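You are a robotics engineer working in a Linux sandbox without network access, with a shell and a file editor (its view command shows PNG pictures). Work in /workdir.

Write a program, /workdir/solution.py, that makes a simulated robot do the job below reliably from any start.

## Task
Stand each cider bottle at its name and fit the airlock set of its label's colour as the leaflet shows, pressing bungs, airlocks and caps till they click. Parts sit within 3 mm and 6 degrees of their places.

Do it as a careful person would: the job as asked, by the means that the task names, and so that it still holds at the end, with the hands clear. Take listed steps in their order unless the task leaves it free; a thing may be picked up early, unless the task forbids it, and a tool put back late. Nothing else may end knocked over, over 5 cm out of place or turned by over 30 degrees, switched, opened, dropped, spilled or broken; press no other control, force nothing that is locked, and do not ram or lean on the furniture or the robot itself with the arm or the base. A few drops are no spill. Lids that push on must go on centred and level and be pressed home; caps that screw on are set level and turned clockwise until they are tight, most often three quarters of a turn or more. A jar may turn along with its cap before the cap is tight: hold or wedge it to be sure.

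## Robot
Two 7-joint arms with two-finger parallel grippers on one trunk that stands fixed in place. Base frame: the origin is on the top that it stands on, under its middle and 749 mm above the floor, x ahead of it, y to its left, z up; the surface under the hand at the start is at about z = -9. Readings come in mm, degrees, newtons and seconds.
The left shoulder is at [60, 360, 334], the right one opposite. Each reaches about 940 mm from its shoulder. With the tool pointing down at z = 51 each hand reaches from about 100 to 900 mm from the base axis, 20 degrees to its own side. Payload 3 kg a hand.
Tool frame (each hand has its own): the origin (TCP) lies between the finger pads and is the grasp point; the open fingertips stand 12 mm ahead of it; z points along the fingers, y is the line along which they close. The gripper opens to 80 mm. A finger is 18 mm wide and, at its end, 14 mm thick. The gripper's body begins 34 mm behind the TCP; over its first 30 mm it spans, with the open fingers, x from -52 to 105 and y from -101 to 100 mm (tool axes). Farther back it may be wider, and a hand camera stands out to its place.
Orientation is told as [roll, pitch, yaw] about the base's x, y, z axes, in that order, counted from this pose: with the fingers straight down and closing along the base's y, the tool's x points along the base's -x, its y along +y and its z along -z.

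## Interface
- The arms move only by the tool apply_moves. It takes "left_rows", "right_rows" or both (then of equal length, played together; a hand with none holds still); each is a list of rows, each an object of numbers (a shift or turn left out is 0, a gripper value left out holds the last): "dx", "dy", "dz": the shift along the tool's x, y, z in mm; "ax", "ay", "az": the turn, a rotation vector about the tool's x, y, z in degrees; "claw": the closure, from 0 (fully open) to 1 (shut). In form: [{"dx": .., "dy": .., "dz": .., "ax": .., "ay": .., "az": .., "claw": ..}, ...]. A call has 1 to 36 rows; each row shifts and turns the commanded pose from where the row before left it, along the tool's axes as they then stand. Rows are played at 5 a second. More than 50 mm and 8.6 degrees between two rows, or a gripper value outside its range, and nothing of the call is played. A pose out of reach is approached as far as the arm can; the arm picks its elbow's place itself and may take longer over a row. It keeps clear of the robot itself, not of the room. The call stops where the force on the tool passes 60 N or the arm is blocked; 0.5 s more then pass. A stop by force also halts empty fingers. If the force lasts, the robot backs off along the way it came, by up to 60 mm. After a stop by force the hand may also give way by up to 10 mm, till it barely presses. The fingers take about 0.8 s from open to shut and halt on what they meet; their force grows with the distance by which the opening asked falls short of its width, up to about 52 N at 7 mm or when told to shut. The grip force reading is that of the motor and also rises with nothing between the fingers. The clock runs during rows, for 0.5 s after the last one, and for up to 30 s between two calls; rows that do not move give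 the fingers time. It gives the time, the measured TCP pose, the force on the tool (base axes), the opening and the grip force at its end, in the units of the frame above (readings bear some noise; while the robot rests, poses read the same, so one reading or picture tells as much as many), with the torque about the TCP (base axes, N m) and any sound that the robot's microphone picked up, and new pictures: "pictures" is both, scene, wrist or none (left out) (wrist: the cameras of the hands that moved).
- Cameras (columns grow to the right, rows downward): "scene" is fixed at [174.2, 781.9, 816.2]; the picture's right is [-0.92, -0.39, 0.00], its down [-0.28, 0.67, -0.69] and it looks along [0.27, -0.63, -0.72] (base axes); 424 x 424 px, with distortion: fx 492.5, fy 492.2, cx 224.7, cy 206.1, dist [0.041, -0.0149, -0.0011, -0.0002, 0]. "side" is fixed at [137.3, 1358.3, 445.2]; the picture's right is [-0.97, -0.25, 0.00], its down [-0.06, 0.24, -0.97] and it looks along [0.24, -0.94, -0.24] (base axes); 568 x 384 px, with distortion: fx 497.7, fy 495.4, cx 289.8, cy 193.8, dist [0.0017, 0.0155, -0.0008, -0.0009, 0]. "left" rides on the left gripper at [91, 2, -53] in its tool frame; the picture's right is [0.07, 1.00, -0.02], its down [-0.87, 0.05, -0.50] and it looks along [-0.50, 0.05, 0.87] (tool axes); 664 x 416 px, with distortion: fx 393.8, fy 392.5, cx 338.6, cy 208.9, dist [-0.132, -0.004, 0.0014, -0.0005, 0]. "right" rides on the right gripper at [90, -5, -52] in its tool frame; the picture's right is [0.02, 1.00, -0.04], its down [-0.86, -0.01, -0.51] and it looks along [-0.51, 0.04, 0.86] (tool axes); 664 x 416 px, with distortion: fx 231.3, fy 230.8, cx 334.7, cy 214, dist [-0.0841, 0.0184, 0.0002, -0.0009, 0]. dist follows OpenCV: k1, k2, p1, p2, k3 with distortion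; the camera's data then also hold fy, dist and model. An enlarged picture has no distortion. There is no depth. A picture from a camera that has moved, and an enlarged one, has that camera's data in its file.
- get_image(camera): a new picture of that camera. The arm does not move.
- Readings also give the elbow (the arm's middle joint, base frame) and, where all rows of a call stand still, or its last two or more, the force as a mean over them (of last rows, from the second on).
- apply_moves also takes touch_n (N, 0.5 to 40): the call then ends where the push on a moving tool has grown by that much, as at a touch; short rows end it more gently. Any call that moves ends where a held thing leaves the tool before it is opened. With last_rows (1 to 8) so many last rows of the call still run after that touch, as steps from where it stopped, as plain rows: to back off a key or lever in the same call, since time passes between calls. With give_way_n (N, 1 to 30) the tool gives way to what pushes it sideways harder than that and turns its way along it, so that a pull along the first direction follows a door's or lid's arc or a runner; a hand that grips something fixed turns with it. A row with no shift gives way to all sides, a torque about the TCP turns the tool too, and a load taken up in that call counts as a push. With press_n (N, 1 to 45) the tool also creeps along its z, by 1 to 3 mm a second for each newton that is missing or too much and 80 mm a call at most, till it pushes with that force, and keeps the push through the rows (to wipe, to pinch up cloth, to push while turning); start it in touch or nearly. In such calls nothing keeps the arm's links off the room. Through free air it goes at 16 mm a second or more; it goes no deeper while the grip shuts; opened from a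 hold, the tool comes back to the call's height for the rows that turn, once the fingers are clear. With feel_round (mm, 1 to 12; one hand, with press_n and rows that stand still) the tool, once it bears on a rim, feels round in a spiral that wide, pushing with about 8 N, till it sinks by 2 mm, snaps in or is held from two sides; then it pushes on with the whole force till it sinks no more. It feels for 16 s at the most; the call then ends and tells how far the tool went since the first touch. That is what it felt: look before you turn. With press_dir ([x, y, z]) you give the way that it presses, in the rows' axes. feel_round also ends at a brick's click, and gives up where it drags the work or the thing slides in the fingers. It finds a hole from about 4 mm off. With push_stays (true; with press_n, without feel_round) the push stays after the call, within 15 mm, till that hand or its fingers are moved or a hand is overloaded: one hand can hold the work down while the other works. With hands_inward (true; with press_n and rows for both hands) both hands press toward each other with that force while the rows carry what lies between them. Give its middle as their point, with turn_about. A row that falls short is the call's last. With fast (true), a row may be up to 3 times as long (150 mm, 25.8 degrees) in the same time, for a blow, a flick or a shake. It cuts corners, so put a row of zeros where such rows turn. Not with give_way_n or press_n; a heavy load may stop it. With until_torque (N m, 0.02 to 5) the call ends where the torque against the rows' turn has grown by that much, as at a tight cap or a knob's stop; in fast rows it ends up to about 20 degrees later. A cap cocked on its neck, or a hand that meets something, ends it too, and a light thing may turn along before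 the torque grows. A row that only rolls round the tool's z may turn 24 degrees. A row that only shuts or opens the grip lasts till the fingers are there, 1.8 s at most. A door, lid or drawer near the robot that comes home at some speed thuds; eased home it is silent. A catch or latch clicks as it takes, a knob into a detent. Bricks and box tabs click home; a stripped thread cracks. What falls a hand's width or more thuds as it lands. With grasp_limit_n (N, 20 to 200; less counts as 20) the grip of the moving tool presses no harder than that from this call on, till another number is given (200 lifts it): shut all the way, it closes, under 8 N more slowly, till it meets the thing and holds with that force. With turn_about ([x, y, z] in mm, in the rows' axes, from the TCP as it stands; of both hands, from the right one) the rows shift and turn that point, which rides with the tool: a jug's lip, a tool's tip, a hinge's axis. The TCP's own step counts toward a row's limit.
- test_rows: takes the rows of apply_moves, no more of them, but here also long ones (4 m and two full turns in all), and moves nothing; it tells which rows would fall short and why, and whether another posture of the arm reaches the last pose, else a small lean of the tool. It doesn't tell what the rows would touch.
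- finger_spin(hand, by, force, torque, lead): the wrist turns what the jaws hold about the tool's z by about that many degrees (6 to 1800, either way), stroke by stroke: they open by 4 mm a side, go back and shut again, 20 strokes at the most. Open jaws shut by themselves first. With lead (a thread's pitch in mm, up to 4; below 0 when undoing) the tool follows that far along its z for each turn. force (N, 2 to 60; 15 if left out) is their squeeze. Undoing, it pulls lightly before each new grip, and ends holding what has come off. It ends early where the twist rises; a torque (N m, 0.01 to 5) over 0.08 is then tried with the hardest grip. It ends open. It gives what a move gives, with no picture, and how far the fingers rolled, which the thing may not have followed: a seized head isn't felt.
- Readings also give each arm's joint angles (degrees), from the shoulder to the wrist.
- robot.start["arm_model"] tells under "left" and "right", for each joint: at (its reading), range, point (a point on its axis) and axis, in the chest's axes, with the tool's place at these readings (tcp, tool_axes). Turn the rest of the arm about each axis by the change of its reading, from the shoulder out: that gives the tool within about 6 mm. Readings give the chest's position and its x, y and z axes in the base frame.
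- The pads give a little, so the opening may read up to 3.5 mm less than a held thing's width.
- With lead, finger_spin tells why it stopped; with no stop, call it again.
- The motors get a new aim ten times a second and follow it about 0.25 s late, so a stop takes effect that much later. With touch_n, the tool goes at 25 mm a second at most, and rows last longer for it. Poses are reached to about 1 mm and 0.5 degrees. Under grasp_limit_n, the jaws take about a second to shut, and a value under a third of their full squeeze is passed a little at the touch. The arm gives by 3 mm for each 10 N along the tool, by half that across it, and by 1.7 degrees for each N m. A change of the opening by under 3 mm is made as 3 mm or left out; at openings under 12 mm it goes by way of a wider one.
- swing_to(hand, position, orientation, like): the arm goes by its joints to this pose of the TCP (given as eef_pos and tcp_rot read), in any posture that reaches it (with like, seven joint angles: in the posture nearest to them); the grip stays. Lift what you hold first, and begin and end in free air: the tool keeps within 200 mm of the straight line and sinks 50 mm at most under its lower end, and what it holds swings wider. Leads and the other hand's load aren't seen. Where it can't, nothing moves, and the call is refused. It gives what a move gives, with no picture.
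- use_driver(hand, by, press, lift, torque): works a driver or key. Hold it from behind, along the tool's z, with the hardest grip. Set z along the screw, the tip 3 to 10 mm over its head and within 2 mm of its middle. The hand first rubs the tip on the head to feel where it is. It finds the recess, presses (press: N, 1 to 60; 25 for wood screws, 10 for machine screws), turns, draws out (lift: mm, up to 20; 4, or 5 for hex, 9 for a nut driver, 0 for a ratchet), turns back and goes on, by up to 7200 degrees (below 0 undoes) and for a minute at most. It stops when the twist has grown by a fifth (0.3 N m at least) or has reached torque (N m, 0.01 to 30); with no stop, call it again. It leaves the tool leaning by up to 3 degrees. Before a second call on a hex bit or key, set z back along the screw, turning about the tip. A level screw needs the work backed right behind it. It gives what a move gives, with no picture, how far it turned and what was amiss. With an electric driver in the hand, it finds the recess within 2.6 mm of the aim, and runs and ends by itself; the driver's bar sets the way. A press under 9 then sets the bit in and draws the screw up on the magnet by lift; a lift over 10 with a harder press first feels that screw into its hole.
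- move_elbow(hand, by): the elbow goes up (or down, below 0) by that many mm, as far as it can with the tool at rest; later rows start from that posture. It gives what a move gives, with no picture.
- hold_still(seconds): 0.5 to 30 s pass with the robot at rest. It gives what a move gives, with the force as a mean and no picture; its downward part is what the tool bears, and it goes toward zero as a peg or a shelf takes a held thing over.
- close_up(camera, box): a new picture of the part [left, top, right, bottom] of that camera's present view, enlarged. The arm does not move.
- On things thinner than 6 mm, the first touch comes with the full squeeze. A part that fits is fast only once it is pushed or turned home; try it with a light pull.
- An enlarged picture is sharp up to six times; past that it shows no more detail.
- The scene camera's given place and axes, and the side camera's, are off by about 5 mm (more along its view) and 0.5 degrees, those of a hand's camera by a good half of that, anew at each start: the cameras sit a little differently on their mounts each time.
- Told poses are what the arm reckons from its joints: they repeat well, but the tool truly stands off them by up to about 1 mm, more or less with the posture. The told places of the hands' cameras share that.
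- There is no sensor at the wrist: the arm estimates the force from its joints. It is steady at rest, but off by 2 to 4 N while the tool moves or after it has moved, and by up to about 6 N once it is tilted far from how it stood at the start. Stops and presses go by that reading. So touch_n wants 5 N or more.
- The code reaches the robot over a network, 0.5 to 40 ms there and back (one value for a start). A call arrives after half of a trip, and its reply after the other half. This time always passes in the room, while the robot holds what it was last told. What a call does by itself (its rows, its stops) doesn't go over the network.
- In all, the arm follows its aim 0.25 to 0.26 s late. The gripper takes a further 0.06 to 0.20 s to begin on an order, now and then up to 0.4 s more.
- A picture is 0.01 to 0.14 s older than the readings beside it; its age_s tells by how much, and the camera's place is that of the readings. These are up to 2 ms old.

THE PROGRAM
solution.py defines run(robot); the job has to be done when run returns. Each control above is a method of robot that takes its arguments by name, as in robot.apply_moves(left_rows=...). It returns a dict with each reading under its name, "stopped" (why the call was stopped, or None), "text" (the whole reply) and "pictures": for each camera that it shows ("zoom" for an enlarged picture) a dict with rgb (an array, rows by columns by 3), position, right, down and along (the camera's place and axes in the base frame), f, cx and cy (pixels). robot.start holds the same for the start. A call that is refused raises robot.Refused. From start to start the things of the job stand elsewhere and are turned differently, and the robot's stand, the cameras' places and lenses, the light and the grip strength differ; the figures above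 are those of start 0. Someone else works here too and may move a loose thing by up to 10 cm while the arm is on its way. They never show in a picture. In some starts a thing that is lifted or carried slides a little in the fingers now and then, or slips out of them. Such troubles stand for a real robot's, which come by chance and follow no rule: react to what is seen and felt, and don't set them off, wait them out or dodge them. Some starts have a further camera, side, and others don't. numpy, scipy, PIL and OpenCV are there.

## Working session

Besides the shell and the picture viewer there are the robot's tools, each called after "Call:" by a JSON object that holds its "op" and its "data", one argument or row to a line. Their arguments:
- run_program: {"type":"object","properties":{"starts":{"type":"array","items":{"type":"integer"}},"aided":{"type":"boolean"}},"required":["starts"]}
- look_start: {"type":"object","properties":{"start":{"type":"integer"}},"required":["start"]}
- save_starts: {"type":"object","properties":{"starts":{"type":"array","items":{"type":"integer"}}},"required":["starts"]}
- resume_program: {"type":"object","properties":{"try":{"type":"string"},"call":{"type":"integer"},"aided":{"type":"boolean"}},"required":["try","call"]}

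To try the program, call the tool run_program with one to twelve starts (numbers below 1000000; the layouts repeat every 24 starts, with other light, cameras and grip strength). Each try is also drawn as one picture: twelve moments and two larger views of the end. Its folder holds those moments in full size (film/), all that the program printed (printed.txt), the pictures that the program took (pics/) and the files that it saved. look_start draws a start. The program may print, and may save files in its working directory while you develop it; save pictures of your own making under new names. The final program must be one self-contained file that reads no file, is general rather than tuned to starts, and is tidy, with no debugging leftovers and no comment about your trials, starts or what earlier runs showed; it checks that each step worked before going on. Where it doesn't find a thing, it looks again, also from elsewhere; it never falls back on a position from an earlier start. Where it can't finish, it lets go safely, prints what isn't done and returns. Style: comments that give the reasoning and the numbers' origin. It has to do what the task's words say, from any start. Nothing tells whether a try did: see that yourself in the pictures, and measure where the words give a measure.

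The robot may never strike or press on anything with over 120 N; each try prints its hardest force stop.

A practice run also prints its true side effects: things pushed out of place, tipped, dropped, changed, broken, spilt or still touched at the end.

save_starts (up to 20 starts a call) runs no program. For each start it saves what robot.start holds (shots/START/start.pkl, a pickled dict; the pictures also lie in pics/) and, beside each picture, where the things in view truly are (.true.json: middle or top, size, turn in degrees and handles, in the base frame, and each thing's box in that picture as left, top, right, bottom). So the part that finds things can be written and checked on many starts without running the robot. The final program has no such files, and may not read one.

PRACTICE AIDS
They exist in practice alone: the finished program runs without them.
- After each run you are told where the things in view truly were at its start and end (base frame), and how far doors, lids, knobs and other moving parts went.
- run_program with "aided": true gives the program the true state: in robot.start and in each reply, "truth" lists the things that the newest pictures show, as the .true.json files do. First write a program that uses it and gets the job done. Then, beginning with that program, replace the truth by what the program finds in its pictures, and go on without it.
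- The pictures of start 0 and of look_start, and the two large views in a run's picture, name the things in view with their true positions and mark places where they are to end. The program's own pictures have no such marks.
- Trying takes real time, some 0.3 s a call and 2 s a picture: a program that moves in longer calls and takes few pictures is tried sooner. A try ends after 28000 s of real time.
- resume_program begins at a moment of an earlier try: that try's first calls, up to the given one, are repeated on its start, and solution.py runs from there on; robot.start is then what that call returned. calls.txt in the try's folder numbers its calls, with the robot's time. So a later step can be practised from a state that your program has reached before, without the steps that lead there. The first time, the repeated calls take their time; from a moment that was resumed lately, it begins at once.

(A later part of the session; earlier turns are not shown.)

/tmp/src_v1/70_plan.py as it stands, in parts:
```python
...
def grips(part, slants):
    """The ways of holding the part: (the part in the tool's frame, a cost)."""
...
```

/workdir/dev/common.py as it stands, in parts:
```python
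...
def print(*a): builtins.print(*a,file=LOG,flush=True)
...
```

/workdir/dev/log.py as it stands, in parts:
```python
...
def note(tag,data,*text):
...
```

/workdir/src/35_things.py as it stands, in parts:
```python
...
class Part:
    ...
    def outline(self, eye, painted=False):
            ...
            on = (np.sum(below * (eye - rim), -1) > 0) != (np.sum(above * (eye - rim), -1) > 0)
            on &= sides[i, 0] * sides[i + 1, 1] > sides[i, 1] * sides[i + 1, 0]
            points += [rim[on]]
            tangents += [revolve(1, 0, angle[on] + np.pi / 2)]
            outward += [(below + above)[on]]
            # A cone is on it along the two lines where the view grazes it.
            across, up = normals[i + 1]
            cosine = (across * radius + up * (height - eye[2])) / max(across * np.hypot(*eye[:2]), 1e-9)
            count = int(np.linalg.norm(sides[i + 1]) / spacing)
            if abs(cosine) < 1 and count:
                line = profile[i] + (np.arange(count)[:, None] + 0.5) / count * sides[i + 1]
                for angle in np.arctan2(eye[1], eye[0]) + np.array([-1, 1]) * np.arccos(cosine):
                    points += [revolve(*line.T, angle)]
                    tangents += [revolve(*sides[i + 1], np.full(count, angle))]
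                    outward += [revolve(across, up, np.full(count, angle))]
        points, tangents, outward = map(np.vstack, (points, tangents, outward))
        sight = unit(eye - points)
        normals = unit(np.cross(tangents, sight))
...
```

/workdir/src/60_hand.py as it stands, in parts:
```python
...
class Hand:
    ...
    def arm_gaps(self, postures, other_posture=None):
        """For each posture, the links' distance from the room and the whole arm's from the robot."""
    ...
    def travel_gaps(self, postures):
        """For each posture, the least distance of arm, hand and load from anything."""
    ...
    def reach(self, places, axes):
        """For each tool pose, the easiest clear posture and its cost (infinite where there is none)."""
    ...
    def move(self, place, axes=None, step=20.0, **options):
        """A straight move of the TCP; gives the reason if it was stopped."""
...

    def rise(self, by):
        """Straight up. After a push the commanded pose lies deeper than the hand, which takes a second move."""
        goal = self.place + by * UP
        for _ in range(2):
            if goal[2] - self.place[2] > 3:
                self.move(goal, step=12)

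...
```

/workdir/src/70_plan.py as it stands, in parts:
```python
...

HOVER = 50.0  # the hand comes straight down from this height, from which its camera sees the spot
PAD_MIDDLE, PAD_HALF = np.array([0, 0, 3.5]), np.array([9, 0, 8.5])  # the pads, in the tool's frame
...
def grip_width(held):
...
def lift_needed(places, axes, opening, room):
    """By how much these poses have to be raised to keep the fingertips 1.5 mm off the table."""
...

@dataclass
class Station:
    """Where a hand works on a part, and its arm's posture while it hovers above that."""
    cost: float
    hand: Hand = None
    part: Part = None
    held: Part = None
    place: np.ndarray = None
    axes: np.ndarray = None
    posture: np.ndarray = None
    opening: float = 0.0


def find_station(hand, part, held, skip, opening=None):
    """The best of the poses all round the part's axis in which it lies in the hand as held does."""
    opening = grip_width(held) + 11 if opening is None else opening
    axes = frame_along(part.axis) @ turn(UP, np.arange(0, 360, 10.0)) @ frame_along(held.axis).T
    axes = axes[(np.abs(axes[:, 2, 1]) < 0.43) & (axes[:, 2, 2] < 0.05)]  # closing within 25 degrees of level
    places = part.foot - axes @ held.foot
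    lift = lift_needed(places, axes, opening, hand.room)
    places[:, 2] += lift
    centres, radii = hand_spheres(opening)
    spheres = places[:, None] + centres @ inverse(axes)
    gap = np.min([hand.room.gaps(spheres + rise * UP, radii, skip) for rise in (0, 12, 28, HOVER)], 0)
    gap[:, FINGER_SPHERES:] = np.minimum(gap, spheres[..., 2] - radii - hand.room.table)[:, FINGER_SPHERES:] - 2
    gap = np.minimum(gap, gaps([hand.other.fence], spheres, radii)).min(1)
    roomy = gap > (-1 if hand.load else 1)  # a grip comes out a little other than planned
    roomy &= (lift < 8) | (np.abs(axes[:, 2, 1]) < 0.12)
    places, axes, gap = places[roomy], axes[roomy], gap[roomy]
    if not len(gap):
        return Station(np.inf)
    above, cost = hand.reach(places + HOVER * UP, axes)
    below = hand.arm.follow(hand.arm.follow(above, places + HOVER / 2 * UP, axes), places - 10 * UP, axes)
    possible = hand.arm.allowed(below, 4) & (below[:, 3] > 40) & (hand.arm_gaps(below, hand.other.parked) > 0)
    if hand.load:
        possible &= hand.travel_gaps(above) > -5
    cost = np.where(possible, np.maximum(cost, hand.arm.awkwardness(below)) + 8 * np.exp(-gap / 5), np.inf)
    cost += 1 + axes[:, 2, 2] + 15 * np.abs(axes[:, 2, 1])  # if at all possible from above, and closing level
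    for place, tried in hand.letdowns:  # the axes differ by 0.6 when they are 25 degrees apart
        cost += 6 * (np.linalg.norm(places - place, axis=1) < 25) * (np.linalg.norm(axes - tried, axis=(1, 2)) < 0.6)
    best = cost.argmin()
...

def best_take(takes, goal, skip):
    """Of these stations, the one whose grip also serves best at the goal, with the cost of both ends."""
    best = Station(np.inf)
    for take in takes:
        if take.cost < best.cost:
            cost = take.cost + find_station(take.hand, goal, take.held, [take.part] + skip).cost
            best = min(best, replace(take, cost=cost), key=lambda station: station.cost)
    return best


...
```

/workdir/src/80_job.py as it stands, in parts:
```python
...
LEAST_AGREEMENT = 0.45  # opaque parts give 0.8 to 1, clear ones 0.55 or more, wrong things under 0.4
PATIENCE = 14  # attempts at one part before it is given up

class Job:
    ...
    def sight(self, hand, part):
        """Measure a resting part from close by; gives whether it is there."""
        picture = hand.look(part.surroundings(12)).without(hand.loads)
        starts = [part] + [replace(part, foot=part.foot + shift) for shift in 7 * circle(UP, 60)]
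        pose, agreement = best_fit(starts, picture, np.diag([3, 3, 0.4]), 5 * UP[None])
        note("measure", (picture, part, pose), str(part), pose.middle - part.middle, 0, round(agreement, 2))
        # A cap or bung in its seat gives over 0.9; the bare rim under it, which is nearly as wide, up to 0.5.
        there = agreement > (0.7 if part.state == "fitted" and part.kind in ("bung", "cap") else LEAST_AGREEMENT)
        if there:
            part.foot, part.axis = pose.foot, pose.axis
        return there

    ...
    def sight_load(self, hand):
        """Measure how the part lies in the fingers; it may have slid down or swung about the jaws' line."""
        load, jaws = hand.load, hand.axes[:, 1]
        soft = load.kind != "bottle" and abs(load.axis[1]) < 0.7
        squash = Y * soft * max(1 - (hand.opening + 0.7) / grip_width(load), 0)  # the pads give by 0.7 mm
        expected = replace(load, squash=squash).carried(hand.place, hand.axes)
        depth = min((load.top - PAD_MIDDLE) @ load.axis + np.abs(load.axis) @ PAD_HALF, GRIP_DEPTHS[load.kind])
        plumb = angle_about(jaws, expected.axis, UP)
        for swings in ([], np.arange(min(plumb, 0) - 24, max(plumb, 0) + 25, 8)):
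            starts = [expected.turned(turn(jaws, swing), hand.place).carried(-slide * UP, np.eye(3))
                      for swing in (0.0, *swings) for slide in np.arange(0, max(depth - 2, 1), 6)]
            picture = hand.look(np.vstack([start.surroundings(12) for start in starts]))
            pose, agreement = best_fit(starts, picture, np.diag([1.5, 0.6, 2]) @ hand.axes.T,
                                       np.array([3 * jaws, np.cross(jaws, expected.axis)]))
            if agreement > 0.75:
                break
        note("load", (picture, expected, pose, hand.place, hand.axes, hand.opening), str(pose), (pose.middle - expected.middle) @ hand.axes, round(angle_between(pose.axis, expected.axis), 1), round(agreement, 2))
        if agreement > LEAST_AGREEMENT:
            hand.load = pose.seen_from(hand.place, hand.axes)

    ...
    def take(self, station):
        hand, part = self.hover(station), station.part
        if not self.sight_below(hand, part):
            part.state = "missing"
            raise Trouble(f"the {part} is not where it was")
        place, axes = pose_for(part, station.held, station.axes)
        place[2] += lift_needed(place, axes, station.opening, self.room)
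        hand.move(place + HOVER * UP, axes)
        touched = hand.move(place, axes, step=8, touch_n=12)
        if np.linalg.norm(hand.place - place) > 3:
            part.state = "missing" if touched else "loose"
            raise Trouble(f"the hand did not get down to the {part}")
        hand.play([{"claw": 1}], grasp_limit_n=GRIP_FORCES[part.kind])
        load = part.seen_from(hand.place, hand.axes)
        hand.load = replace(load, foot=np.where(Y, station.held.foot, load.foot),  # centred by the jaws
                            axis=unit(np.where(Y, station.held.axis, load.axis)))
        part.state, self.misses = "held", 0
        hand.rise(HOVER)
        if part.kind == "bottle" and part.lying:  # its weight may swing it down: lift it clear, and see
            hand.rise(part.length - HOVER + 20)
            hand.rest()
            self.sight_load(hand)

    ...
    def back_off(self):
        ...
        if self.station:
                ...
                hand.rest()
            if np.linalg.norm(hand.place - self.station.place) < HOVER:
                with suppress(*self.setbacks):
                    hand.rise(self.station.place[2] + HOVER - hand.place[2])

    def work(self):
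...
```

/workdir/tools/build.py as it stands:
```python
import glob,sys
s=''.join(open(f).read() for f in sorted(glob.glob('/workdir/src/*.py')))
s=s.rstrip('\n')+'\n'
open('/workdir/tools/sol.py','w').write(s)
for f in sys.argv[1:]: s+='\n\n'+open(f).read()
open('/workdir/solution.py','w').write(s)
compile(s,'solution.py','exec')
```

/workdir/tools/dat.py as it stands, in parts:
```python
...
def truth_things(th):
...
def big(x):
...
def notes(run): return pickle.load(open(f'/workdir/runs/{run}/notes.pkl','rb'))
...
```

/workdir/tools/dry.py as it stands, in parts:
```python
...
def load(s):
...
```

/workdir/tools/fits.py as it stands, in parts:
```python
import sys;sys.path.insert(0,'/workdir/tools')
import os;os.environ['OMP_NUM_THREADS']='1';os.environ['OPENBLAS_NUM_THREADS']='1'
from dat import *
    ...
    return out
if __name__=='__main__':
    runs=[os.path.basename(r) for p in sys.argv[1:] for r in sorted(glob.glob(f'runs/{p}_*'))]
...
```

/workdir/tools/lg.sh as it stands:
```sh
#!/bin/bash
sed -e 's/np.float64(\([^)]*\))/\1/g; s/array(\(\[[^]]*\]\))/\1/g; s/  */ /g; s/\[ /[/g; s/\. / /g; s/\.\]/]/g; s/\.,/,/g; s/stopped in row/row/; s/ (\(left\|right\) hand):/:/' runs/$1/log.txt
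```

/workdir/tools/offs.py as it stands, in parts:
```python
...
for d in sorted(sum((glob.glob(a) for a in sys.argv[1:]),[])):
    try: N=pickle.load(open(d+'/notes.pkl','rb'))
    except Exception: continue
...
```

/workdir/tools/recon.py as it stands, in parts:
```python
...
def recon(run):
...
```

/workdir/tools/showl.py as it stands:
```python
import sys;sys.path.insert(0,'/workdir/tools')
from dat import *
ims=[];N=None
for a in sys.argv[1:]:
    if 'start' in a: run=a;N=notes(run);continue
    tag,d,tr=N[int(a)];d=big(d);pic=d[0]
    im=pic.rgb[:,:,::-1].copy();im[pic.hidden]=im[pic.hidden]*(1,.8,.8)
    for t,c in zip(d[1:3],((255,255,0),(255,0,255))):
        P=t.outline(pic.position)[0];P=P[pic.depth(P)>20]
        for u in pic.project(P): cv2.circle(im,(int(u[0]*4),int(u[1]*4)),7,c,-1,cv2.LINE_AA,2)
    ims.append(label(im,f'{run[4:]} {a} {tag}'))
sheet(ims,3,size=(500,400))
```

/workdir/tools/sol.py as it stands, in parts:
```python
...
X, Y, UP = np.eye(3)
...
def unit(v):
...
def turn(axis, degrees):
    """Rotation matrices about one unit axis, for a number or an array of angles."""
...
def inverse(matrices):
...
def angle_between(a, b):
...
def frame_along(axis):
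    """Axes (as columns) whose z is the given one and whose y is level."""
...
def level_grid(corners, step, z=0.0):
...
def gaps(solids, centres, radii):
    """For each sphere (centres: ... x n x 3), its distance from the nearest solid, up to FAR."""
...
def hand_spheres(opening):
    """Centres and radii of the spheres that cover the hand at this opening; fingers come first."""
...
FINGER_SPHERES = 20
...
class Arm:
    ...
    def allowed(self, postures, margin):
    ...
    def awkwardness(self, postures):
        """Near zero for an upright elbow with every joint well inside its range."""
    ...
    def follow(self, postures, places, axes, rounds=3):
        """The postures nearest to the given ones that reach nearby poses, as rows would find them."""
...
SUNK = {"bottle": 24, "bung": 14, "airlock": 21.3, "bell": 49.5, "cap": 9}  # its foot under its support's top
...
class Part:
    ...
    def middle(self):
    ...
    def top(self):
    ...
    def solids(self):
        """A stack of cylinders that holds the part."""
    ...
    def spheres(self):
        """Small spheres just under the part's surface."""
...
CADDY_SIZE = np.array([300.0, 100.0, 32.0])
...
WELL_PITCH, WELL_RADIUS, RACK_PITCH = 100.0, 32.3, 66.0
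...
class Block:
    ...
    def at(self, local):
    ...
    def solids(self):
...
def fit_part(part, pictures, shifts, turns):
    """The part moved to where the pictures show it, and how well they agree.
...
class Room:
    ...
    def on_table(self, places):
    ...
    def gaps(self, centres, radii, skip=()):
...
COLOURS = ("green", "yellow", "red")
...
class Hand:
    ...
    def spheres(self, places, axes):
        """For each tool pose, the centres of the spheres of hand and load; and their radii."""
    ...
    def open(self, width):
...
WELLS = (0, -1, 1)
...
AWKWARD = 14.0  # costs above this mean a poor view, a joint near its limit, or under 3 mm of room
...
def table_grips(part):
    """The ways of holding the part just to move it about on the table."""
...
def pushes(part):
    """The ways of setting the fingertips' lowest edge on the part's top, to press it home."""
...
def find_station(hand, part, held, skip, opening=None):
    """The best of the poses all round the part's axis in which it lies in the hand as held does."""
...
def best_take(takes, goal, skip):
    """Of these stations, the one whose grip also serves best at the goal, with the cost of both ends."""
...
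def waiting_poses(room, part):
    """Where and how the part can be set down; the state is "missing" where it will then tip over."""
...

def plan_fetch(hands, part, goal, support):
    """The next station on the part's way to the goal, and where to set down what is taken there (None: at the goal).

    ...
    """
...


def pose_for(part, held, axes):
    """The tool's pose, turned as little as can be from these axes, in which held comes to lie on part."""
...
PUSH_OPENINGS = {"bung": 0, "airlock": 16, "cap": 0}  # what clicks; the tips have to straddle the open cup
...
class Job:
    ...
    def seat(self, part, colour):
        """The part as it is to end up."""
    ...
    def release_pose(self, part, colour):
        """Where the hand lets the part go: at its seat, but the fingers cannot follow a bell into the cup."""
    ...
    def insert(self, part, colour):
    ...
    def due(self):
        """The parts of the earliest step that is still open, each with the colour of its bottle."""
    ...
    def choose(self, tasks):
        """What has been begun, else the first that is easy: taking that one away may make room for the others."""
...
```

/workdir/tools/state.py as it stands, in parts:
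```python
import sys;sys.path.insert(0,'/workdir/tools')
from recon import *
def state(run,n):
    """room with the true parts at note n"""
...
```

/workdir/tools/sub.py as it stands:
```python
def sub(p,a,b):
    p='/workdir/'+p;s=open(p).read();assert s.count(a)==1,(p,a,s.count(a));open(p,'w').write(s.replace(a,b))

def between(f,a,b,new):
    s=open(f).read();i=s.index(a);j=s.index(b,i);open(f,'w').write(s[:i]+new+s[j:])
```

```bash
cd /workdir && cat > tools/mc.py <<'EOF'
"""Monte Carlo: move the part that is about to be taken by 50-100 mm, list cases with no grip -> data/hard.pkl"""
import os;os.environ['OMP_NUM_THREADS']='1';os.environ['OPENBLAS_NUM_THREADS']='1'
import sys;sys.path.insert(0,'/workdir/tools')
from state import *
import glob
from multiprocessing import Pool
def setup(room,N,n):
    T={}
    for t,x,tr in N[:n+1]:
        bells=[q for q in tr if 'bell' in q['name']]
        if len(bells)==3: T.update({('b',i):q for i,q in enumerate(bells)})
        T.update({q['name']:q for q in tr if 'bell' not in q['name']})
    room.caddy,room.parts,_=truth_things(list(T.values()));room.table=room.caddy.at(-CADDY_SIZE*UP)[2]
    for p in room.parts:
        if abs(p.axis[2])<.99: p.foot,p.axis=p.middle-turn(UP,-90.)@p.axis*p.length/2,turn(UP,-90.)@p.axis
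        if min(np.linalg.norm((p.foot-room.caddy.at(w*100*X))[:2]) for w in(-1,0,1))<6: p.state='fitted'
def one(run):
    room,L,R,views,N=recon(run);rng=np.random.default_rng(1);out=[];seen=set();count=0
    for n,(t,x,tr) in enumerate(N):
        if t!='measure' or N[n-1][0]!='plan': continue
        want=big(x[1]);setup(room,N,n)
        part=min([p for p in room.parts if str(p)==str(want)],key=lambda p:np.linalg.norm(p.middle-want.middle));foot=part.foot
        if part.state!='loose' or (part.kind=='airlock' and not part.lying) or (str(part) in seen and part.kind!='bell'): continue
        seen.add(str(part));k=0
        for _ in range(40):
            part.foot=foot+turn(UP,rng.uniform(0,360))@X*rng.uniform(50,100)
            c,r=part.spheres()
            if room.gaps(c+8*UP*(part.kind=='cap'),r,[part]).min()<2 or not room.on_table(part.middle[None])[0]: continue
            count+=1;k+=1
            if not any(find_station(h,part,held,[part]).cost<np.inf for held,_ in sorted(table_grips(part),key=lambda g:g[1]) for h in(L,R)): out.append((run,n,room.parts.index(part),part.foot))
            if k==5: break
    return count,out
if __name__=='__main__':
    runs={}
    for r in sorted(glob.glob('runs/03[0-9]_*')):
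        if os.path.exists(r+'/notes.pkl') and not r.endswith(('3037','3034')): runs[int(r.split('start')[1])%24]=os.path.basename(r)
    with Pool(2) as P: R=P.map(one,list(runs.values()),1)
    H=sum((o for _,o in R),[]);pickle.dump(H,open('data/hard.pkl','wb'));print(len(runs),'layouts',sum(c for c,_ in R),'cases',len(H),'hard')
EOF
time python3 tools/mc.py
```

```text
23 layouts 1675 cases 23 hard
real	0m41.824s
user	1m20.368s
sys	0m1.432s
```

```bash
cd /workdir && cp data/hard.pkl data/hard0.pkl && python3 - <<'EOF'
import sys; sys.path.insert(0,'tools')
from sub import sub, between
between('src/70_plan.py', '@dataclass\nclass Station', 'def best_take', '''@dataclass
class Station:
    """Where a hand works on a part, the way from there to where it hovers, and its arm's posture while it does."""
    cost: float
    hand: Hand = None
    part: Part = None
    held: Part = None
    place: np.ndarray = None
    axes: np.ndarray = None
    way: np.ndarray = None
    posture: np.ndarray = None
    opening: float = 0.0


def hand_gaps(hand, places, axes, ways, opening, skip):
    """For each pose, the room that the hand has at it and along its way out."""
    centres, radii = hand_spheres(opening)
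    spheres = (places + np.multiply.outer((0, 0.25, 0.55, 1), ways))[:, :, None] + centres @ inverse(axes)
    gap = hand.room.gaps(spheres, radii, skip)
    gap[..., FINGER_SPHERES:] = np.minimum(gap, spheres[..., 2] - radii - hand.room.table)[..., FINGER_SPHERES:] - 2
    return np.minimum(gap, gaps([hand.other.fence], spheres, radii)).min((0, 2))


def find_station(hand, part, held, skip, opening=None, aslant=False):
    """The best of the poses all round the part's axis in which it lies in the hand as held does.

    The hand comes straight down or, if aslant is allowed and something overhangs, along its fingers.
    """
    opening = grip_width(held) + 11 if opening is None else opening
    axes = frame_along(part.axis) @ turn(UP, np.arange(0, 360, 10.0)) @ frame_along(held.axis).T
    axes = axes[(np.abs(axes[:, 2, 1]) < 0.43) & (axes[:, 2, 2] < 0.05)]  # closing within 25 degrees of level
    places, ways = part.foot - axes @ held.foot, np.tile(HOVER * UP, (len(axes), 1))
    lift = lift_needed(places, axes, opening, hand.room)
    places[:, 2] += lift
    gap = hand_gaps(hand, places, axes, ways, opening, skip)
    if aslant:
        ways[gap < 2] = HOVER * unit(0.2 * UP - axes[gap < 2, :, 2])
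        gap = hand_gaps(hand, places, axes, ways, opening, skip)
    roomy = gap > (-1 if hand.load else 1)  # a grip comes out a little other than planned
    roomy &= (lift < 8) | (np.abs(axes[:, 2, 1]) < 0.12)
    places, axes, ways, gap = places[roomy], axes[roomy], ways[roomy], gap[roomy]
    if not len(gap):
        return Station(np.inf)
    above, cost = hand.reach(places + ways, axes)
    below = hand.arm.follow(hand.arm.follow(above, places + ways / 2, axes), places - ways / 5, axes)
    possible = hand.arm.allowed(below, 4) & (below[:, 3] > 40) & (hand.arm_gaps(below, hand.other.parked) > 0)
    if hand.load:
        possible &= hand.travel_gaps(above) > -5
    cost = np.where(possible, np.maximum(cost, hand.arm.awkwardness(below)) + 8 * np.exp(-gap / 5), np.inf)
    # If at all possible from above, and closing level.
    cost += 1 + axes[:, 2, 2] + 5 * (ways[:, 2] < HOVER) + 15 * np.abs(axes[:, 2, 1])
    for place, tried in hand.letdowns:  # the axes differ by 0.6 when they are 25 degrees apart
        cost += 6 * (np.linalg.norm(places - place, axis=1) < 25) * (np.linalg.norm(axes - tried, axis=(1, 2)) < 0.6)
    best = cost.argmin()
    return Station(cost[best], hand, part, held, places[best], axes[best], ways[best], above[best], opening)


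def ways_to_take(hands, part, grips, skip):
    """The stations from which the part can be taken with this family of grips, the best first."""
    stations = []
    for held, cost in grips(part):
        for hand in hands:  # an upright airlock stands in the rack, and has to go straight up
            station = find_station(hand, part, held, [part] + skip, aslant=part.kind != "airlock" or part.lying)
            stations.append(replace(station, cost=station.cost + cost))
    return sorted((station for station in stations if station.cost < np.inf), key=lambda station: station.cost)


''')
sub('src/70_plan.py','HOVER = 50.0  # the hand comes straight down from this height, from which its camera sees the spot','HOVER = 50.0  # the hand comes in a straight line from this far, from where its camera sees the spot')
sub('src/80_job.py','''        hand.move(place + HOVER * UP, axes)
        touched''','''        hand.move(place + station.way, axes)
        touched''')
sub('src/80_job.py','''        part.state, self.misses = "held", 0
        hand.rise(HOVER)
''','''        part.state, self.misses = "held", 0
        hand.rise(station.way[2], station.way)
''')
sub('src/80_job.py','''            if np.linalg.norm(hand.place - self.station.place) < HOVER:
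                with suppress(*self.setbacks):
                    hand.rise(self.station.place[2] + HOVER - hand.place[2])
''','''            if np.linalg.norm(hand.place - self.station.place) < HOVER:
                with suppress(*self.setbacks):
                    hand.rise((self.station.place + self.station.way - hand.place)[2], self.station.way)
''')
sub('src/60_hand.py','''    def rise(self, by):
        """Straight up. After a push the commanded pose lies deeper than the hand, which takes a second move."""
        goal = self.place + by * UP
''','''    def rise(self, by, way=UP):
        """Up along the way. After a push the commanded pose lies deeper than the hand, which takes a second move."""
        goal = self.place + by * way / way[2]
''')
EOF
python3 tools/build.py dev/common.py dev/log.py
cat > tools/hard.py <<'EOF'
import sys;sys.path.insert(0,'/workdir/tools')
from mc import *
from itertools import groupby
def cases():
    H=pickle.load(open('data/hard0.pkl','rb'))
    for run,g in groupby(H,key=lambda h:h[0]):
        room,L,R,views,N=recon(run)
        for _,n,i,foot in g:
            setup(room,N,n);part=room.parts[i];part.foot=foot;yield run,room,L,R,part
    for run,n in(('036_start3034',33),('036_start3037',30)):
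        room,L,R,N=state(run,n);yield run,room,L,R,get(room,'yellow bung')
if __name__=='__main__':
  for run,room,L,R,part in cases():
    W=ways_to_take([L,R],part,table_grips,[]);why=''
    if not W:
        loose=[p for p in room.parts if p.state=='loose'];fit=[p for p in room.parts if p.state=='fitted']
        why=[n for n,s in(('loose',loose),('fitted',fit),('caddy+fitted',fit+[room.caddy]),('rack',[room.rack])) if ways_to_take([L,R],part,table_grips,s)]
        c,r=part.spheres();why+=['stand %.0f caddy %.0f any %.0f'%(gaps(room.stand,c,r).min(),gaps(room.caddy.solids(),c,r).min(),room.gaps(c,r,[part]).min())]
    print(run[9:],part,part.middle.round()[:2],W and round(W[0].cost),why)
EOF
python3 tools/hard.py
```

```text
10 yellow bung [62. 44.] [] ['stand 5 caddy 40 any 5']
2032 white bell [ 85. -28.] [] ['fitted', 'caddy+fitted', 'stand 20 caddy 30 any 20']
2033 white bell [121.  63.] [] ['fitted', 'caddy+fitted', 'stand 40 caddy 23 any 23']
2033 white bell [194. 309.] [] ['fitted', 'caddy+fitted', 'stand 22 caddy 40 any 22']
2082 green bung [ 257. -345.] [] ['loose', 'fitted', 'caddy+fitted', 'stand 40 caddy 26 any 26']
2082 green airlock [ 715. -324.] [] ['stand 40 caddy 40 any 7']
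2082 white bell [ 280. -343.] 21 
2035 yellow bung [127.  42.] [] ['caddy+fitted', 'stand 40 caddy 12 any 12']
22 yellow bung [  38. -224.] [] ['stand 27 caddy 40 any 27']
22 red bung [188. 299.] [] ['fitted', 'caddy+fitted', 'stand 17 caddy 16 any 16']
22 red bung [187. 241.] [] ['fitted', 'caddy+fitted', 'stand 24 caddy 16 any 16']
22 red bung [198. 273.] [] ['caddy+fitted', 'stand 26 caddy 2 any 2']
2021 red cap [   2. -229.] [] ['stand 13 caddy 40 any 13']
1021 green cap [ 161. -303.] [] ['stand -4 caddy 40 any -4']
2039 yellow cap [ 183. -375.] [] ['stand 3 caddy 40 any 3']
3025 red cap [  52. -237.] [] ['stand 7 caddy 40 any 7']
3027 green cap [ 145. -267.] [] ['stand -6 caddy 40 any -6']
3027 green cap [ 111. -251.] [] ['stand -6 caddy 40 any -6']
3030 green cap [ 63. -53.] [] ['stand 6 caddy 40 any 6']
3030 green cap [ 62. -49.] [] ['stand 3 caddy 40 any 3']
3035 red airlock [ 652. -180.] [] ['stand 40 caddy 40 any 3']
3035 yellow cap [ 112. -258.] [] ['stand -4 caddy 40 any -4']
3035 red cap [ 185. -343.] [] ['stand 5 caddy 40 any 5']
3034 yellow bung [61. 51.] 16 
3037 yellow bung [108. -71.] [] ['fitted', 'caddy+fitted', 'stand 40 caddy 13 any 13']
```

```bash
cd /workdir && python3 - <<'EOF'
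import sys; sys.path.insert(0,'tools')
from sub import sub, between
between('src/70_plan.py', 'def plan_fetch', 'def pose_for', '''def plan_move(hands, part, away_from):
    """The best station to take the part from, and the free spot to set it down at."""
    takes = ways_to_take(hands, part, table_grips, [])
    poses = [pose for pose in waiting_poses(hands[0].room, part) if np.linalg.norm(pose.middle - away_from) > 160]
    return min([(Station(np.inf), None)] + [(best_take(takes, pose, []), pose) for pose in poses],
               key=lambda move: move[0].cost)


def gets_shut_in(hands, part):
    """Whether the hands could not get at a small part any more, with what stands in the caddy at its turn."""
    room, caddy, present = hands[0].room, hands[0].room.caddy, hands[0].room.parts
    feet = [caddy.at(well * WELL_PITCH * X - SUNK["bottle"] * UP) for well in WELLS]
    if part.kind == "bottle" or cdist(feet, [part.middle]).min() > 180:  # beyond the hand's reach round its fingers
        return False
    room.parts = [Part("bottle", part.colour, foot, UP, part.scale, "fitted") for foot in feet]
    room.parts += [replace(bottle, kind="airlock", foot=bottle.top) for bottle in room.parts if part.kind != "bung"]
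    takes = ways_to_take(hands, part, table_grips, [])
    room.parts = present
    return not takes or takes[0].cost > 1.3 * AWKWARD


def plan_fetch(hands, part, goal, support):
    """The next station on the part's way to the goal, and where to set down what is taken there (None: at the goal).

    Where one grip won't do, the part is first moved to a free spot, or else a neighbour that hems it in.
    Before a bottle, whatever it would shut in is moved.
    """
    room = hands[0].room
    others = [other for other in room.parts if other.state == "loose" and other is not part]
    for other in others:
        if part.kind == "bottle" and part.attempts < 5 and gets_shut_in(hands, other):
            best, stopover = plan_move(hands, other, goal.foot)
            if stopover:
                return best, stopover
    best, stopover = best_take(ways_to_take(hands, part, final_grips, []), goal, support), None
    if best.cost < AWKWARD:
        return best, stopover
    takes = ways_to_take(hands, part, table_grips, [])
    for pose in waiting_poses(room, part):
        first = best_take(takes, pose, [])
        if first.cost < best.cost - 2:
            second = best_take(ways_to_take(hands, pose, final_grips, [part]), goal, [part] + support)
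            if second.cost < best.cost - 2:
                best, stopover = replace(first, cost=max(first.cost, second.cost)), pose
    for other in others:
        if best.cost > AWKWARD and np.linalg.norm(other.middle - part.middle) < 200:
            freed = ways_to_take(hands, part, table_grips, [other])
            if freed and (not takes or freed[0].cost < takes[0].cost - 3):
                first, pose = plan_move(hands, other, part.middle)
                if first.cost < best.cost - 2:
                    best, stopover = first, pose
    return best, stopover


''')
EOF
python3 tools/build.py dev/common.py dev/log.py
cat > tools/mc2.py <<'EOF'
"""dry plan of the whole job, with the caddy as it is and moved"""
import sys;sys.path.insert(0,'/workdir/tools')
from mc import *
import sol
sol.note=lambda *a:None
def dry(room,L,R):
    job=Job.__new__(Job);job.room=room;job.hands=(L,R);job.wells={'green':-1,'yellow':0,'red':1};job.stacks={c:[] for c in COLOURS};log=[]
    while tasks:=job.due():
        part,colour=job.choose(tasks)
        for room.trim in(0,10,15):
            st,stop=plan_fetch(job.hands,part,job.release_pose(part,colour),job.stacks[colour])
            if st.cost<np.inf: break
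        part.attempts+=1
        if st.cost==np.inf:
            part.attempts=99;log.append(f'FAIL {part} take={bool(ways_to_take(job.hands,part,table_grips,[]))} at {part.middle[:2].round()} goal {job.seat(part,colour).foot[:2].round()}');continue
        if stop:
            if st.part is not part: log.append(f'move {st.part} for {part}')
            st.part.foot,st.part.axis=stop.foot,stop.axis
        else:
            s=job.seat(part,colour);part.foot,part.axis,part.state,part.home=s.foot,UP,'fitted',True;job.stacks[colour].append(part)
            if part.kind in PUSH_OPENINGS and not any(find_station(h,part,held,job.stacks[colour],PUSH_OPENINGS[part.kind]).cost<np.inf for held,_ in pushes(part) for h in(L,R)): log.append(f'NOPUSH {part}')
    return log
def one(run):
    room,L,R,views,N=recon(run);rng=np.random.default_rng(int(run.split('start')[1]));out=[]
    for k in range(3):
        setup(room,N,2);top=room.caddy.top
        for _ in range(200 if k else 0):
            room.caddy.top=top+turn(UP,rng.uniform(0,360))@X*rng.uniform(50,100)
            P=room.caddy.at(level_grid([(-150,-50),(150,50)],10,-18).reshape(-1,3))
            if room.gaps(P,0.,[room.caddy]).min()>8: break
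        else: room.caddy.top=top
        t=time.process_time();log=dry(room,L,R)
        if log: print(run[9:],k,room.caddy.top[:2].round(),log,round(time.process_time()-t),flush=True)
if __name__=='__main__':
    runs={}
    for r in sorted(glob.glob('runs/03[0-9]_*')):
        if os.path.exists(r+'/notes.pkl') and not r.endswith(('3037','3034')): runs[int(r.split('start')[1])%24]=os.path.basename(r)
    with Pool(2) as P: P.map(one,list(runs.values()),1)
EOF
time timeout 570 python3 tools/mc2.py 2>&1 | cut -c1-260
```

```text
2035 2 [214.  70.] ['move yellow bung for yellow bottle'] 35
real	9m30.016s
user	0m0.259s
sys	0m0.039s
```

```bash
cd /workdir && pgrep -af mc2.py | head -3; bash tools/lg.sh 036_start3027 | sed -n '/^#21/,/^#29/p' | grep -E "^#" | cut -c1-150; bash tools/lg.sh 036_start3036 | grep -E "^#(4[6-9]|5[0-2]) |Setback" | cut -c1-150; python3 tools/showl.py 036_start3027 21 036_start3036 47 48 && python3 -c "
import cv2;i=cv2.imread('view/a.png');cv2.imwrite('view/a.png',cv2.resize(i,None,fx=.8,fy=.8,interpolation=cv2.INTER_AREA))"
```

```text
#21 load red bottle [1.2 0.7 -0.7] 4.8 0.69 | err [1.2 1.5 0.9] prior [2.1 2.4 -0.1] tilt 2
#22 caddy [0.1 -0.4 0 ] 0.93 
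#23 touch [0.2 -0.1 22.2] 
#24 FELT [-0.1 -3.7 23.3] 
#25 load red bottle [-2 -2.4 7.3] 1.3 0.64 | err [0.2 -0.1 -6.4] prior [-0.9 1.9 1.2] tilt 5
#26 load red bottle [1 0.2 -1.3] 0.7 0.63 | err [-0.5 -1.4 -4.2] prior [0 -1.2 -5.7] tilt 4
#27 caddy [0.3 -0.3 0 ] 0.97 
#28 touch [-0.2 -1.1 -2.6] 
#29 measure red bottle [-0.3 -0.9 0.1] 0 0.86 | err [0.7 0.8 -0.2] prior [1 1.7 -0.3] tilt 0
Setback with the red bottle: the red bottle is not in the fingers.
#46 load yellow bung [-4.2 0 -1.9] 22.0 0.92 | err [2.8 -3.9 -2.2] prior [-0.1 -0.6 -0.7] tilt 1
#47 load yellow bung [3.2 0.4 -0.8] 1.5 0.95 | err [-2.5 1.6 -0.2] prior [-2.7 2.3 -3.4] tilt 22
#48 measure yellow bottle [-0.8 -0.1 0.1] 0 0.83 | err [-0.3 0.1 -0.5] prior [0.5 0.2 -0.6] tilt 0
#49 touch [0.5 -0.1 11.8] 
#50 FELT [-4 3 5.2] 
#51 done yellow bung - 
#52 measure yellow bung [1.3 -2.1 0.2] 0 1.0 | err [-0.1 -2 -1.3] prior [-1.3 0.1 -1.4] tilt 0
Setback with the yellow airlock: the yellow bung is not seen where it was.
Setback with the yellow airlock: the yellow bung is not seen where it was.
```

View /workdir/view/a.png

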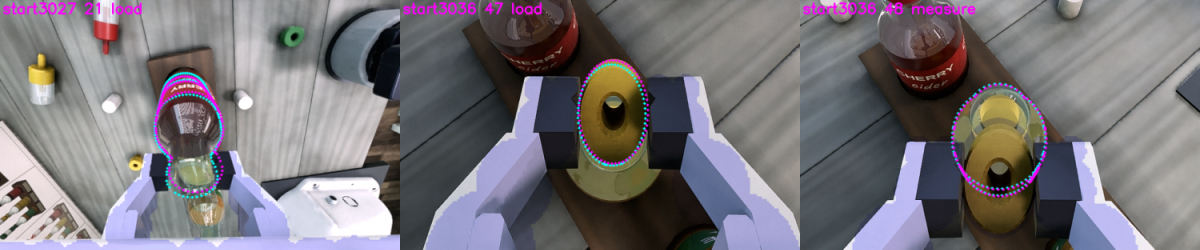

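```bash
cd /workdir && bash tools/lg.sh 036_start3036 | grep -B4 "bung is not seen" | grep -E "^#" | cut -c1-150;  n=$(bash tools/lg.sh 036_start3036 | grep -B4 "bung is not seen" | grep -E "^#[0-9]+ measure" | sed 's/#\([0-9]*\).*/\1/' | tr '\n' ' '); python3 tools/showl.py 036_start3036 46 $n && python3 -c "
import cv2;i=cv2.imread('view/a.png');cv2.imwrite('view/a.png',cv2.resize(i,None,fx=.8,fy=.8,interpolation=cv2.INTER_AREA))"; cat > /tmp/b.py <<'EOF'
import sys,glob,os;sys.path.insert(0,'/workdir/tools')
from dat import *
rows=[]
for d in sorted(glob.glob('runs/03[4-9]*')):
    N=notes(os.path.basename(d))
    for i,(t,x,tr) in enumerate(N):
        if t=='load' and x[1][1]['kind']=='bung':
            pic,ex,po=big(x[:3]);axes=np.array(x[4]);jaws=axes[:,1]
            p,a=fit_part(ex,[pic],np.diag([1.5,.6,2])@axes.T,np.array([3*jaws,np.cross(jaws,ex.axis)]))
            rows.append((round(float(a),2),d[5:].replace('_start',':'),i,round(float(x[5]),1),round(float(angle_between(pic.position-ex.middle,ex.axis))),round(float(angle_between(p.axis,ex.axis))),round(float(angle_between(po.axis,ex.axis)))))
print(len(rows),'agreement, run, note, opening, view angle, first turn, final turn');print(sorted(rows)[:12]);print(np.percentile([r[3] for r in rows],[0,10,50,90]))
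EOF
python3 /tmp/b.py
```

```text
#69 load yellow airlock [-0.7 -0.1 -0.3] 0.5 0.79 | err [2.5 4.2 -31.8] prior [2.1 3.7 -31.5] tilt 34
#70 measure yellow bung [0.3 1.7 0 ] 0 0.38 | err [0.2 -0.3 -0.3] prior [-0.1 -2 -0.3] tilt 0
#71 load yellow airlock [0.2 -0.3 -0.3] 0.2 0.79 | err [4 2.6 -31.4] prior [3.8 2.8 -31.8] tilt 34
#72 measure yellow bung [0.4 2 0 ] 0 0.41 | err [0.4 0 -0.3] prior [-0.1 -2 -0.3] tilt 0
111 agreement, run, note, opening, view angle, first turn, final turn
[(0.55, '036:3036', 46, 18.3, 14, 2, 22), (0.87, '036:3025', 31, 19.5, 105, 1, 1), (0.89, '036:3038', 35, 20.2, 54, 0, 0), (0.9, '035:2021', 37, 19.7, 77, 0, 0), (0.9, '036:3030', 36, 18.0, 39, 1, 1), (0.9, '036:3032', 36, 19.1, 44, 1, 1), (0.91, '034:2021', 56, 19.7, 53, 1, 1), (0.91, '034:2036', 36, 18.4, 50, 1, 1), (0.92, '035:2034', 30, 21.3, 28, 0, 0), (0.92, '035:2043', 40, 20.5, 78, 0, 0), (0.92, '035:2082', 31, 21.8, 30, 1, 1), (0.92, '036:3027', 41, 18.0, 78, 1, 1)]
[17.5 18.3 19.7 21.9]
```

View /workdir/view/a.png

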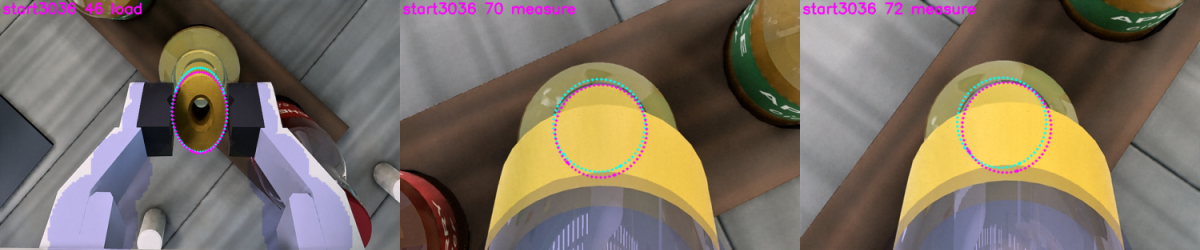

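```bash
cd /workdir && bash tools/lg.sh 036_start3036 | grep -E "^#(6[5-8]|7[3-9]) " | cut -c1-130; python3 tools/loadset.py; python3 /tmp/ld.py; cat > /tmp/ev3.py <<'EOF'
import pickle,numpy as np
R=pickle.load(open('data/lfits.pkl','rb'))
def pick(F,n): a=np.zeros(len(F));a[0]=1;return np.argmax((F[:,0]-.3+.08*a)*np.minimum(F[:,1],max(n,50)))
for run,i,k,ns,n,pe,F in R:
    j=pick(F[:ns],n)
    if F[j,0]<=.75:
        j2=pick(F,n)
        if j2>=ns and (abs(F[j2,3]-F[j,3])>5 or abs(F[j2,2]-F[j,2])>3): print(run.replace('_start',':'),i,k,n,'unswung',F[j].round(2).tolist(),'swung',F[j2].round(2).tolist())
EOF
python3 /tmp/ev3.py; python3 tools/showl.py 036_start3036 68
```

```text
#65 plan yellow airlock right 3.8 -12 None 
#66 measure yellow airlock [-0.3 -0.3 -0 ] 0 0.94 | err [0.3 -0.3 0.6] prior [0.6 -0 0.6] tilt 0
#67 load yellow airlock [-13.1 0.3 6.7] 33.3 0.79 | err [5.4 10.1 -8.7] prior [-0.1 0.1 0.6] tilt -0
#68 load yellow airlock [-12.6 0.1 12.3] 0.6 0.8 | err [3 3.7 -31.2] prior [2.8 3.6 -13.6] tilt 33
#73 load yellow airlock [0.1 0.1 0.4] 0.2 0.47 | err [4.3 1.2 -31.3] prior [4.7 1.2 -31 ] tilt 34
#74 search caddy [0.3 0.2 -0 ] 0.97 
#75 measure yellow bung [0.3 2 0 ] 0 1.0 | err [0.3 -0 -0.3] prior [-0.1 -2 -0.3] tilt 0
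#76 search yellow airlock 0 0.78 [420.6 -189.7 12.4] [0.9 0.5 0 ] 
#77 examine yellow airlock 3 0.88 [421.5 -190.7 13.2] [0.9 0.4 -0 ] 
#78 plan yellow airlock left 8.6 90 [408.2 40 12.4] 
#79 measure yellow airlock [-0.6 0.4 -0 ] 0 0.88 | err [-0.1 -0.3 0.2] prior [0.5 -0.7 0.2] tilt -0
300
023:12 87 airlock 128 unswung [0.53, 140.0, 24.04, 7.67] swung [0.73, 130.0, 1.97, 1.64]
031:18 29 bottle 150 unswung [0.36, 147.0, 106.37, 88.96] swung [0.81, 48.0, 1.16, 0.44]
031:20 19 bottle 113 unswung [0.23, 110.0, 67.4, 58.04] swung [0.8, 179.0, 1.5, 0.37]
031:5 29 bottle 71 unswung [0.44, 73.0, 18.25, 20.26] swung [0.72, 89.0, 1.83, 0.96]
032:2 109 bell 95 unswung [0.57, 94.0, 0.88, 1.11] swung [0.85, 92.0, 0.65, 6.4]
032:5 31 bottle 170 unswung [0.41, 170.0, 10.15, 4.11] swung [0.75, 176.0, 1.27, 0.45]
032:5 167 cap 0 unswung [0.0, 0.0, 4.94, 0.88] swung [0.44, 24.0, 5.1, 21.69]
034:2021 16 bottle 172 unswung [0.32, 173.0, 15.18, 14.81] swung [0.79, 138.0, 0.47, 0.96]
036:3025 86 bell 97 unswung [0.62, 87.0, 9.36, 7.76] swung [0.87, 97.0, 2.08, 4.27]
036:3036 46 bung 57 unswung [0.55, 51.0, 3.33, 0.69] swung [0.92, 62.0, 5.27, 20.82]
036:3036 67 airlock 129 unswung [0.61, 131.0, 3.06, 2.68] swung [0.79, 119.0, 14.43, 33.45]
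```

View /workdir/view/a.png

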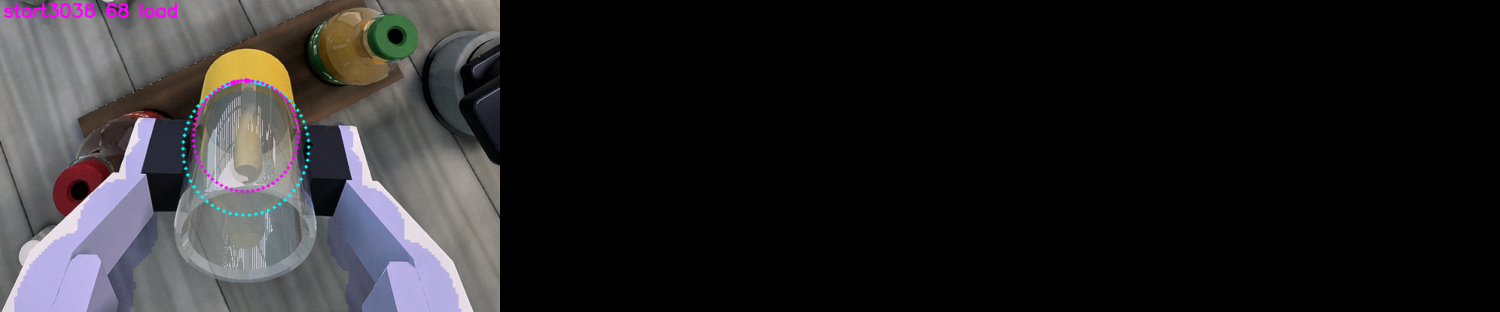

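```bash
cd /workdir && python3 - <<'EOF'
import sys; sys.path.insert(0,'tools')
from sub import sub, between
sub('src/35_things.py','''            count = int(np.linalg.norm(sides[i + 1]) / spacing)
''','''            # Seen nearly end on, they get fewer points, lest one spot of the picture count many times over.
            aside = np.sqrt(max(eye[:2] @ eye[:2] - radius ** 2, 0)) / np.linalg.norm(eye - height * UP)
            count = int(np.linalg.norm(sides[i + 1]) * min(1.5 * aside, 1) / spacing)
''')
sub('src/80_job.py','''            if agreement > 0.75:
                break
        note("load"''','''            if agreement > (0.5 if load.kind == "bung" else 0.75):  # squeezed flat, a bung hardly swings
                break
        note("load"''')
EOF
python3 tools/build.py dev/common.py dev/log.py; python3 /tmp/ld.py; python3 /tmp/ev3.py;  python3 /tmp/ev2.py | sed -n '/^cap /,/^cap80/p'; python3 tools/fits.py 031 032 034 035 036; python3 /tmp/ev.py | grep -v -E "^ ?\[" | sed -e '/^first/,/^bottle/{/^bottle/!d}' -e 's/np.float64(\([^)]*\))/\1/g' | cut -c1-150
```

```text
023:12 87 airlock 128 unswung [0.53, 140.0, 24.04, 7.67] swung [0.73, 130.0, 1.97, 1.64]
031:18 29 bottle 148 unswung [0.35, 144.0, 106.38, 88.99] swung [0.88, 39.0, 3.84, 1.9]
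031:20 19 bottle 113 unswung [0.23, 110.0, 67.4, 58.04] swung [0.84, 159.0, 1.53, 0.4]
031:5 29 bottle 71 unswung [0.44, 73.0, 18.25, 20.26] swung [0.72, 89.0, 1.83, 0.96]
032:2 109 bell 95 unswung [0.57, 94.0, 0.88, 1.11] swung [0.84, 90.0, 0.63, 6.26]
032:5 31 bottle 142 unswung [0.45, 146.0, 10.79, 3.88] swung [0.79, 154.0, 1.26, 0.46]
032:5 167 cap 0 unswung [0.0, 0.0, 4.94, 0.88] swung [0.44, 24.0, 5.1, 21.69]
034:2021 16 bottle 170 unswung [0.32, 168.0, 15.36, 14.59] swung [0.79, 138.0, 0.47, 0.96]
036:3025 86 bell 97 unswung [0.62, 87.0, 9.36, 7.76] swung [0.87, 97.0, 2.08, 4.27]
036:3036 46 bung 49 unswung [0.52, 47.0, 3.43, 0.98] swung [0.88, 50.0, 5.67, 7.75]
cap 7
    ('031_start18', 29, 'bottle', 148, 103.7, [0.88, 39.0, 3.84, 1.9])
    ('031_start9', 22, 'bottle', 156, 7.9, [0.89, 155.0, 3.62, 0.2])
    ('032_start2', 109, 'bell', 95, 1.5, [0.84, 90.0, 0.63, 6.26])
    ('032_start5', 167, 'cap', 0, 4.9, [0.44, 24.0, 5.1, 21.69])
    ('035_start2025', 96, 'bell', 97, 0.9, [0.89, 97.0, 4.02, 0.67])
    ('036_start3027', 26, 'bottle', 134, 5.8, [0.62, 129.0, 5.01, 3.69])
    ('036_start3036', 46, 'bung', 49, 0.9, [0.88, 50.0, 5.67, 7.75])
cap80 7
2035
evid 2
    ('03219', 45, 'bung', 'loose', 13.6, [0.22, 90.0, 21.18, 7.58])
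    ('0342033', 62, 'bung', 'fitted', 1.8, [0.35, 63.0, 5.99, 5.39])
agree 2
    ('03219', 45, 'bung', 'loose', 13.6, [0.22, 90.0, 21.18, 7.58])
    ('0342033', 62, 'bung', 'fitted', 1.8, [0.35, 63.0, 5.99, 5.39])
evid_cap 2
    ('03219', 45, 'bung', 'loose', 13.6, [0.22, 90.0, 21.18, 7.58])
    ('0342033', 62, 'bung', 'fitted', 1.8, [0.35, 63.0, 5.99, 5.39])
evid_cap15 1
    ('03219', 45, 'bung', 'loose', 13.6, [0.09, 89.0, 15.83, 4.87])
bottle loose 182 [0.54 0.54 0.58 0.6  0.61] [0.67 0.82] prior [1.36 2.89 9.24] absent [0.24, 0.38, 0.27, 0.27]
bottle fitted 282 [0.6  0.63 0.64 0.64 0.65] [0.7  0.84] prior [1.   2.55 3.34] absent []
bung loose 148 [0.7  0.83 0.83 0.93 0.93] [0.94 0.98] prior [ 1.01  2.81 13.61] absent [0.07, 0.29, 0.17]
bung fitted 275 [0.23 0.25 0.39 0.43 0.47] [0.97 1.  ] prior [1.7  2.87 3.35] absent []
airlock loose 189 [0.54 0.72 0.75 0.79 0.79] [0.81 0.93] prior [1.55 8.04 9.92] absent [0.11, 0.12, 0.12, 0.26, 0.19, 0.17, 0.08, 0.09, 0.11, 0.05]
airlock fitted 366 [0.46 0.46 0.49 0.49 0.49] [0.57 0.83] prior [1.09 2.73 3.27] absent []
bell loose 141 [0.87 0.95 0.96 0.96 0.97] [0.97 1.  ] prior [1.01 2.48 3.18] absent [0.09, 0.47]
bell fitted 138 [0.42 0.43 0.5  0.58 0.62] [0.69 0.96] prior [1.48 2.87 3.75] absent []
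cap loose 161 [0.58 0.63 0.71 0.72 0.81] [0.96 0.99] prior [1.07 3.89 6.47] absent [0.11, 0.11, 0.27, 0.08, 0.12]
cap fitted 109 [0.94 0.94 0.96 0.96 0.97] [0.97 1.  ] prior [1.9  3.05 3.35] absent [0.46, 0.43, 0.48, 0.38, 0.43, 0.43, 0.37, 0.28]
```

```bash
cd /workdir && python3 - <<'EOF'
import sys; sys.path.insert(0,'tools')
from sub import sub, between
sub('src/80_job.py','''(0.5 if load.kind == "bung" else 0.75)''','''(LEAST_AGREEMENT if load.kind == "bung" else 0.75)''')
sub('src/80_job.py','''        # A cap or bung in its seat gives over 0.9; the bare rim under it, which is nearly as wide, up to 0.5.
        there = agreement > (0.7 if part.state == "fitted" and part.kind in ("bung", "cap") else LEAST_AGREEMENT)
''','''        there = agreement > (SEATED_AGREEMENTS[part.kind] if part.state == "fitted" else LEAST_AGREEMENT)
''')
sub('src/80_job.py','''PATIENCE = 14''','''# In its seat, an airlock shows little but its clear cup; a bare rim gives up to 0.5 for the bung or cap that it lacks.
SEATED_AGREEMENTS = {"bottle": 0.45, "bung": 0.7, "airlock": 0.35, "bell": 0.45, "cap": 0.7}
PATIENCE = 14''')
EOF
python3 tools/build.py dev/common.py dev/log.py
```

```text
(no output)
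```

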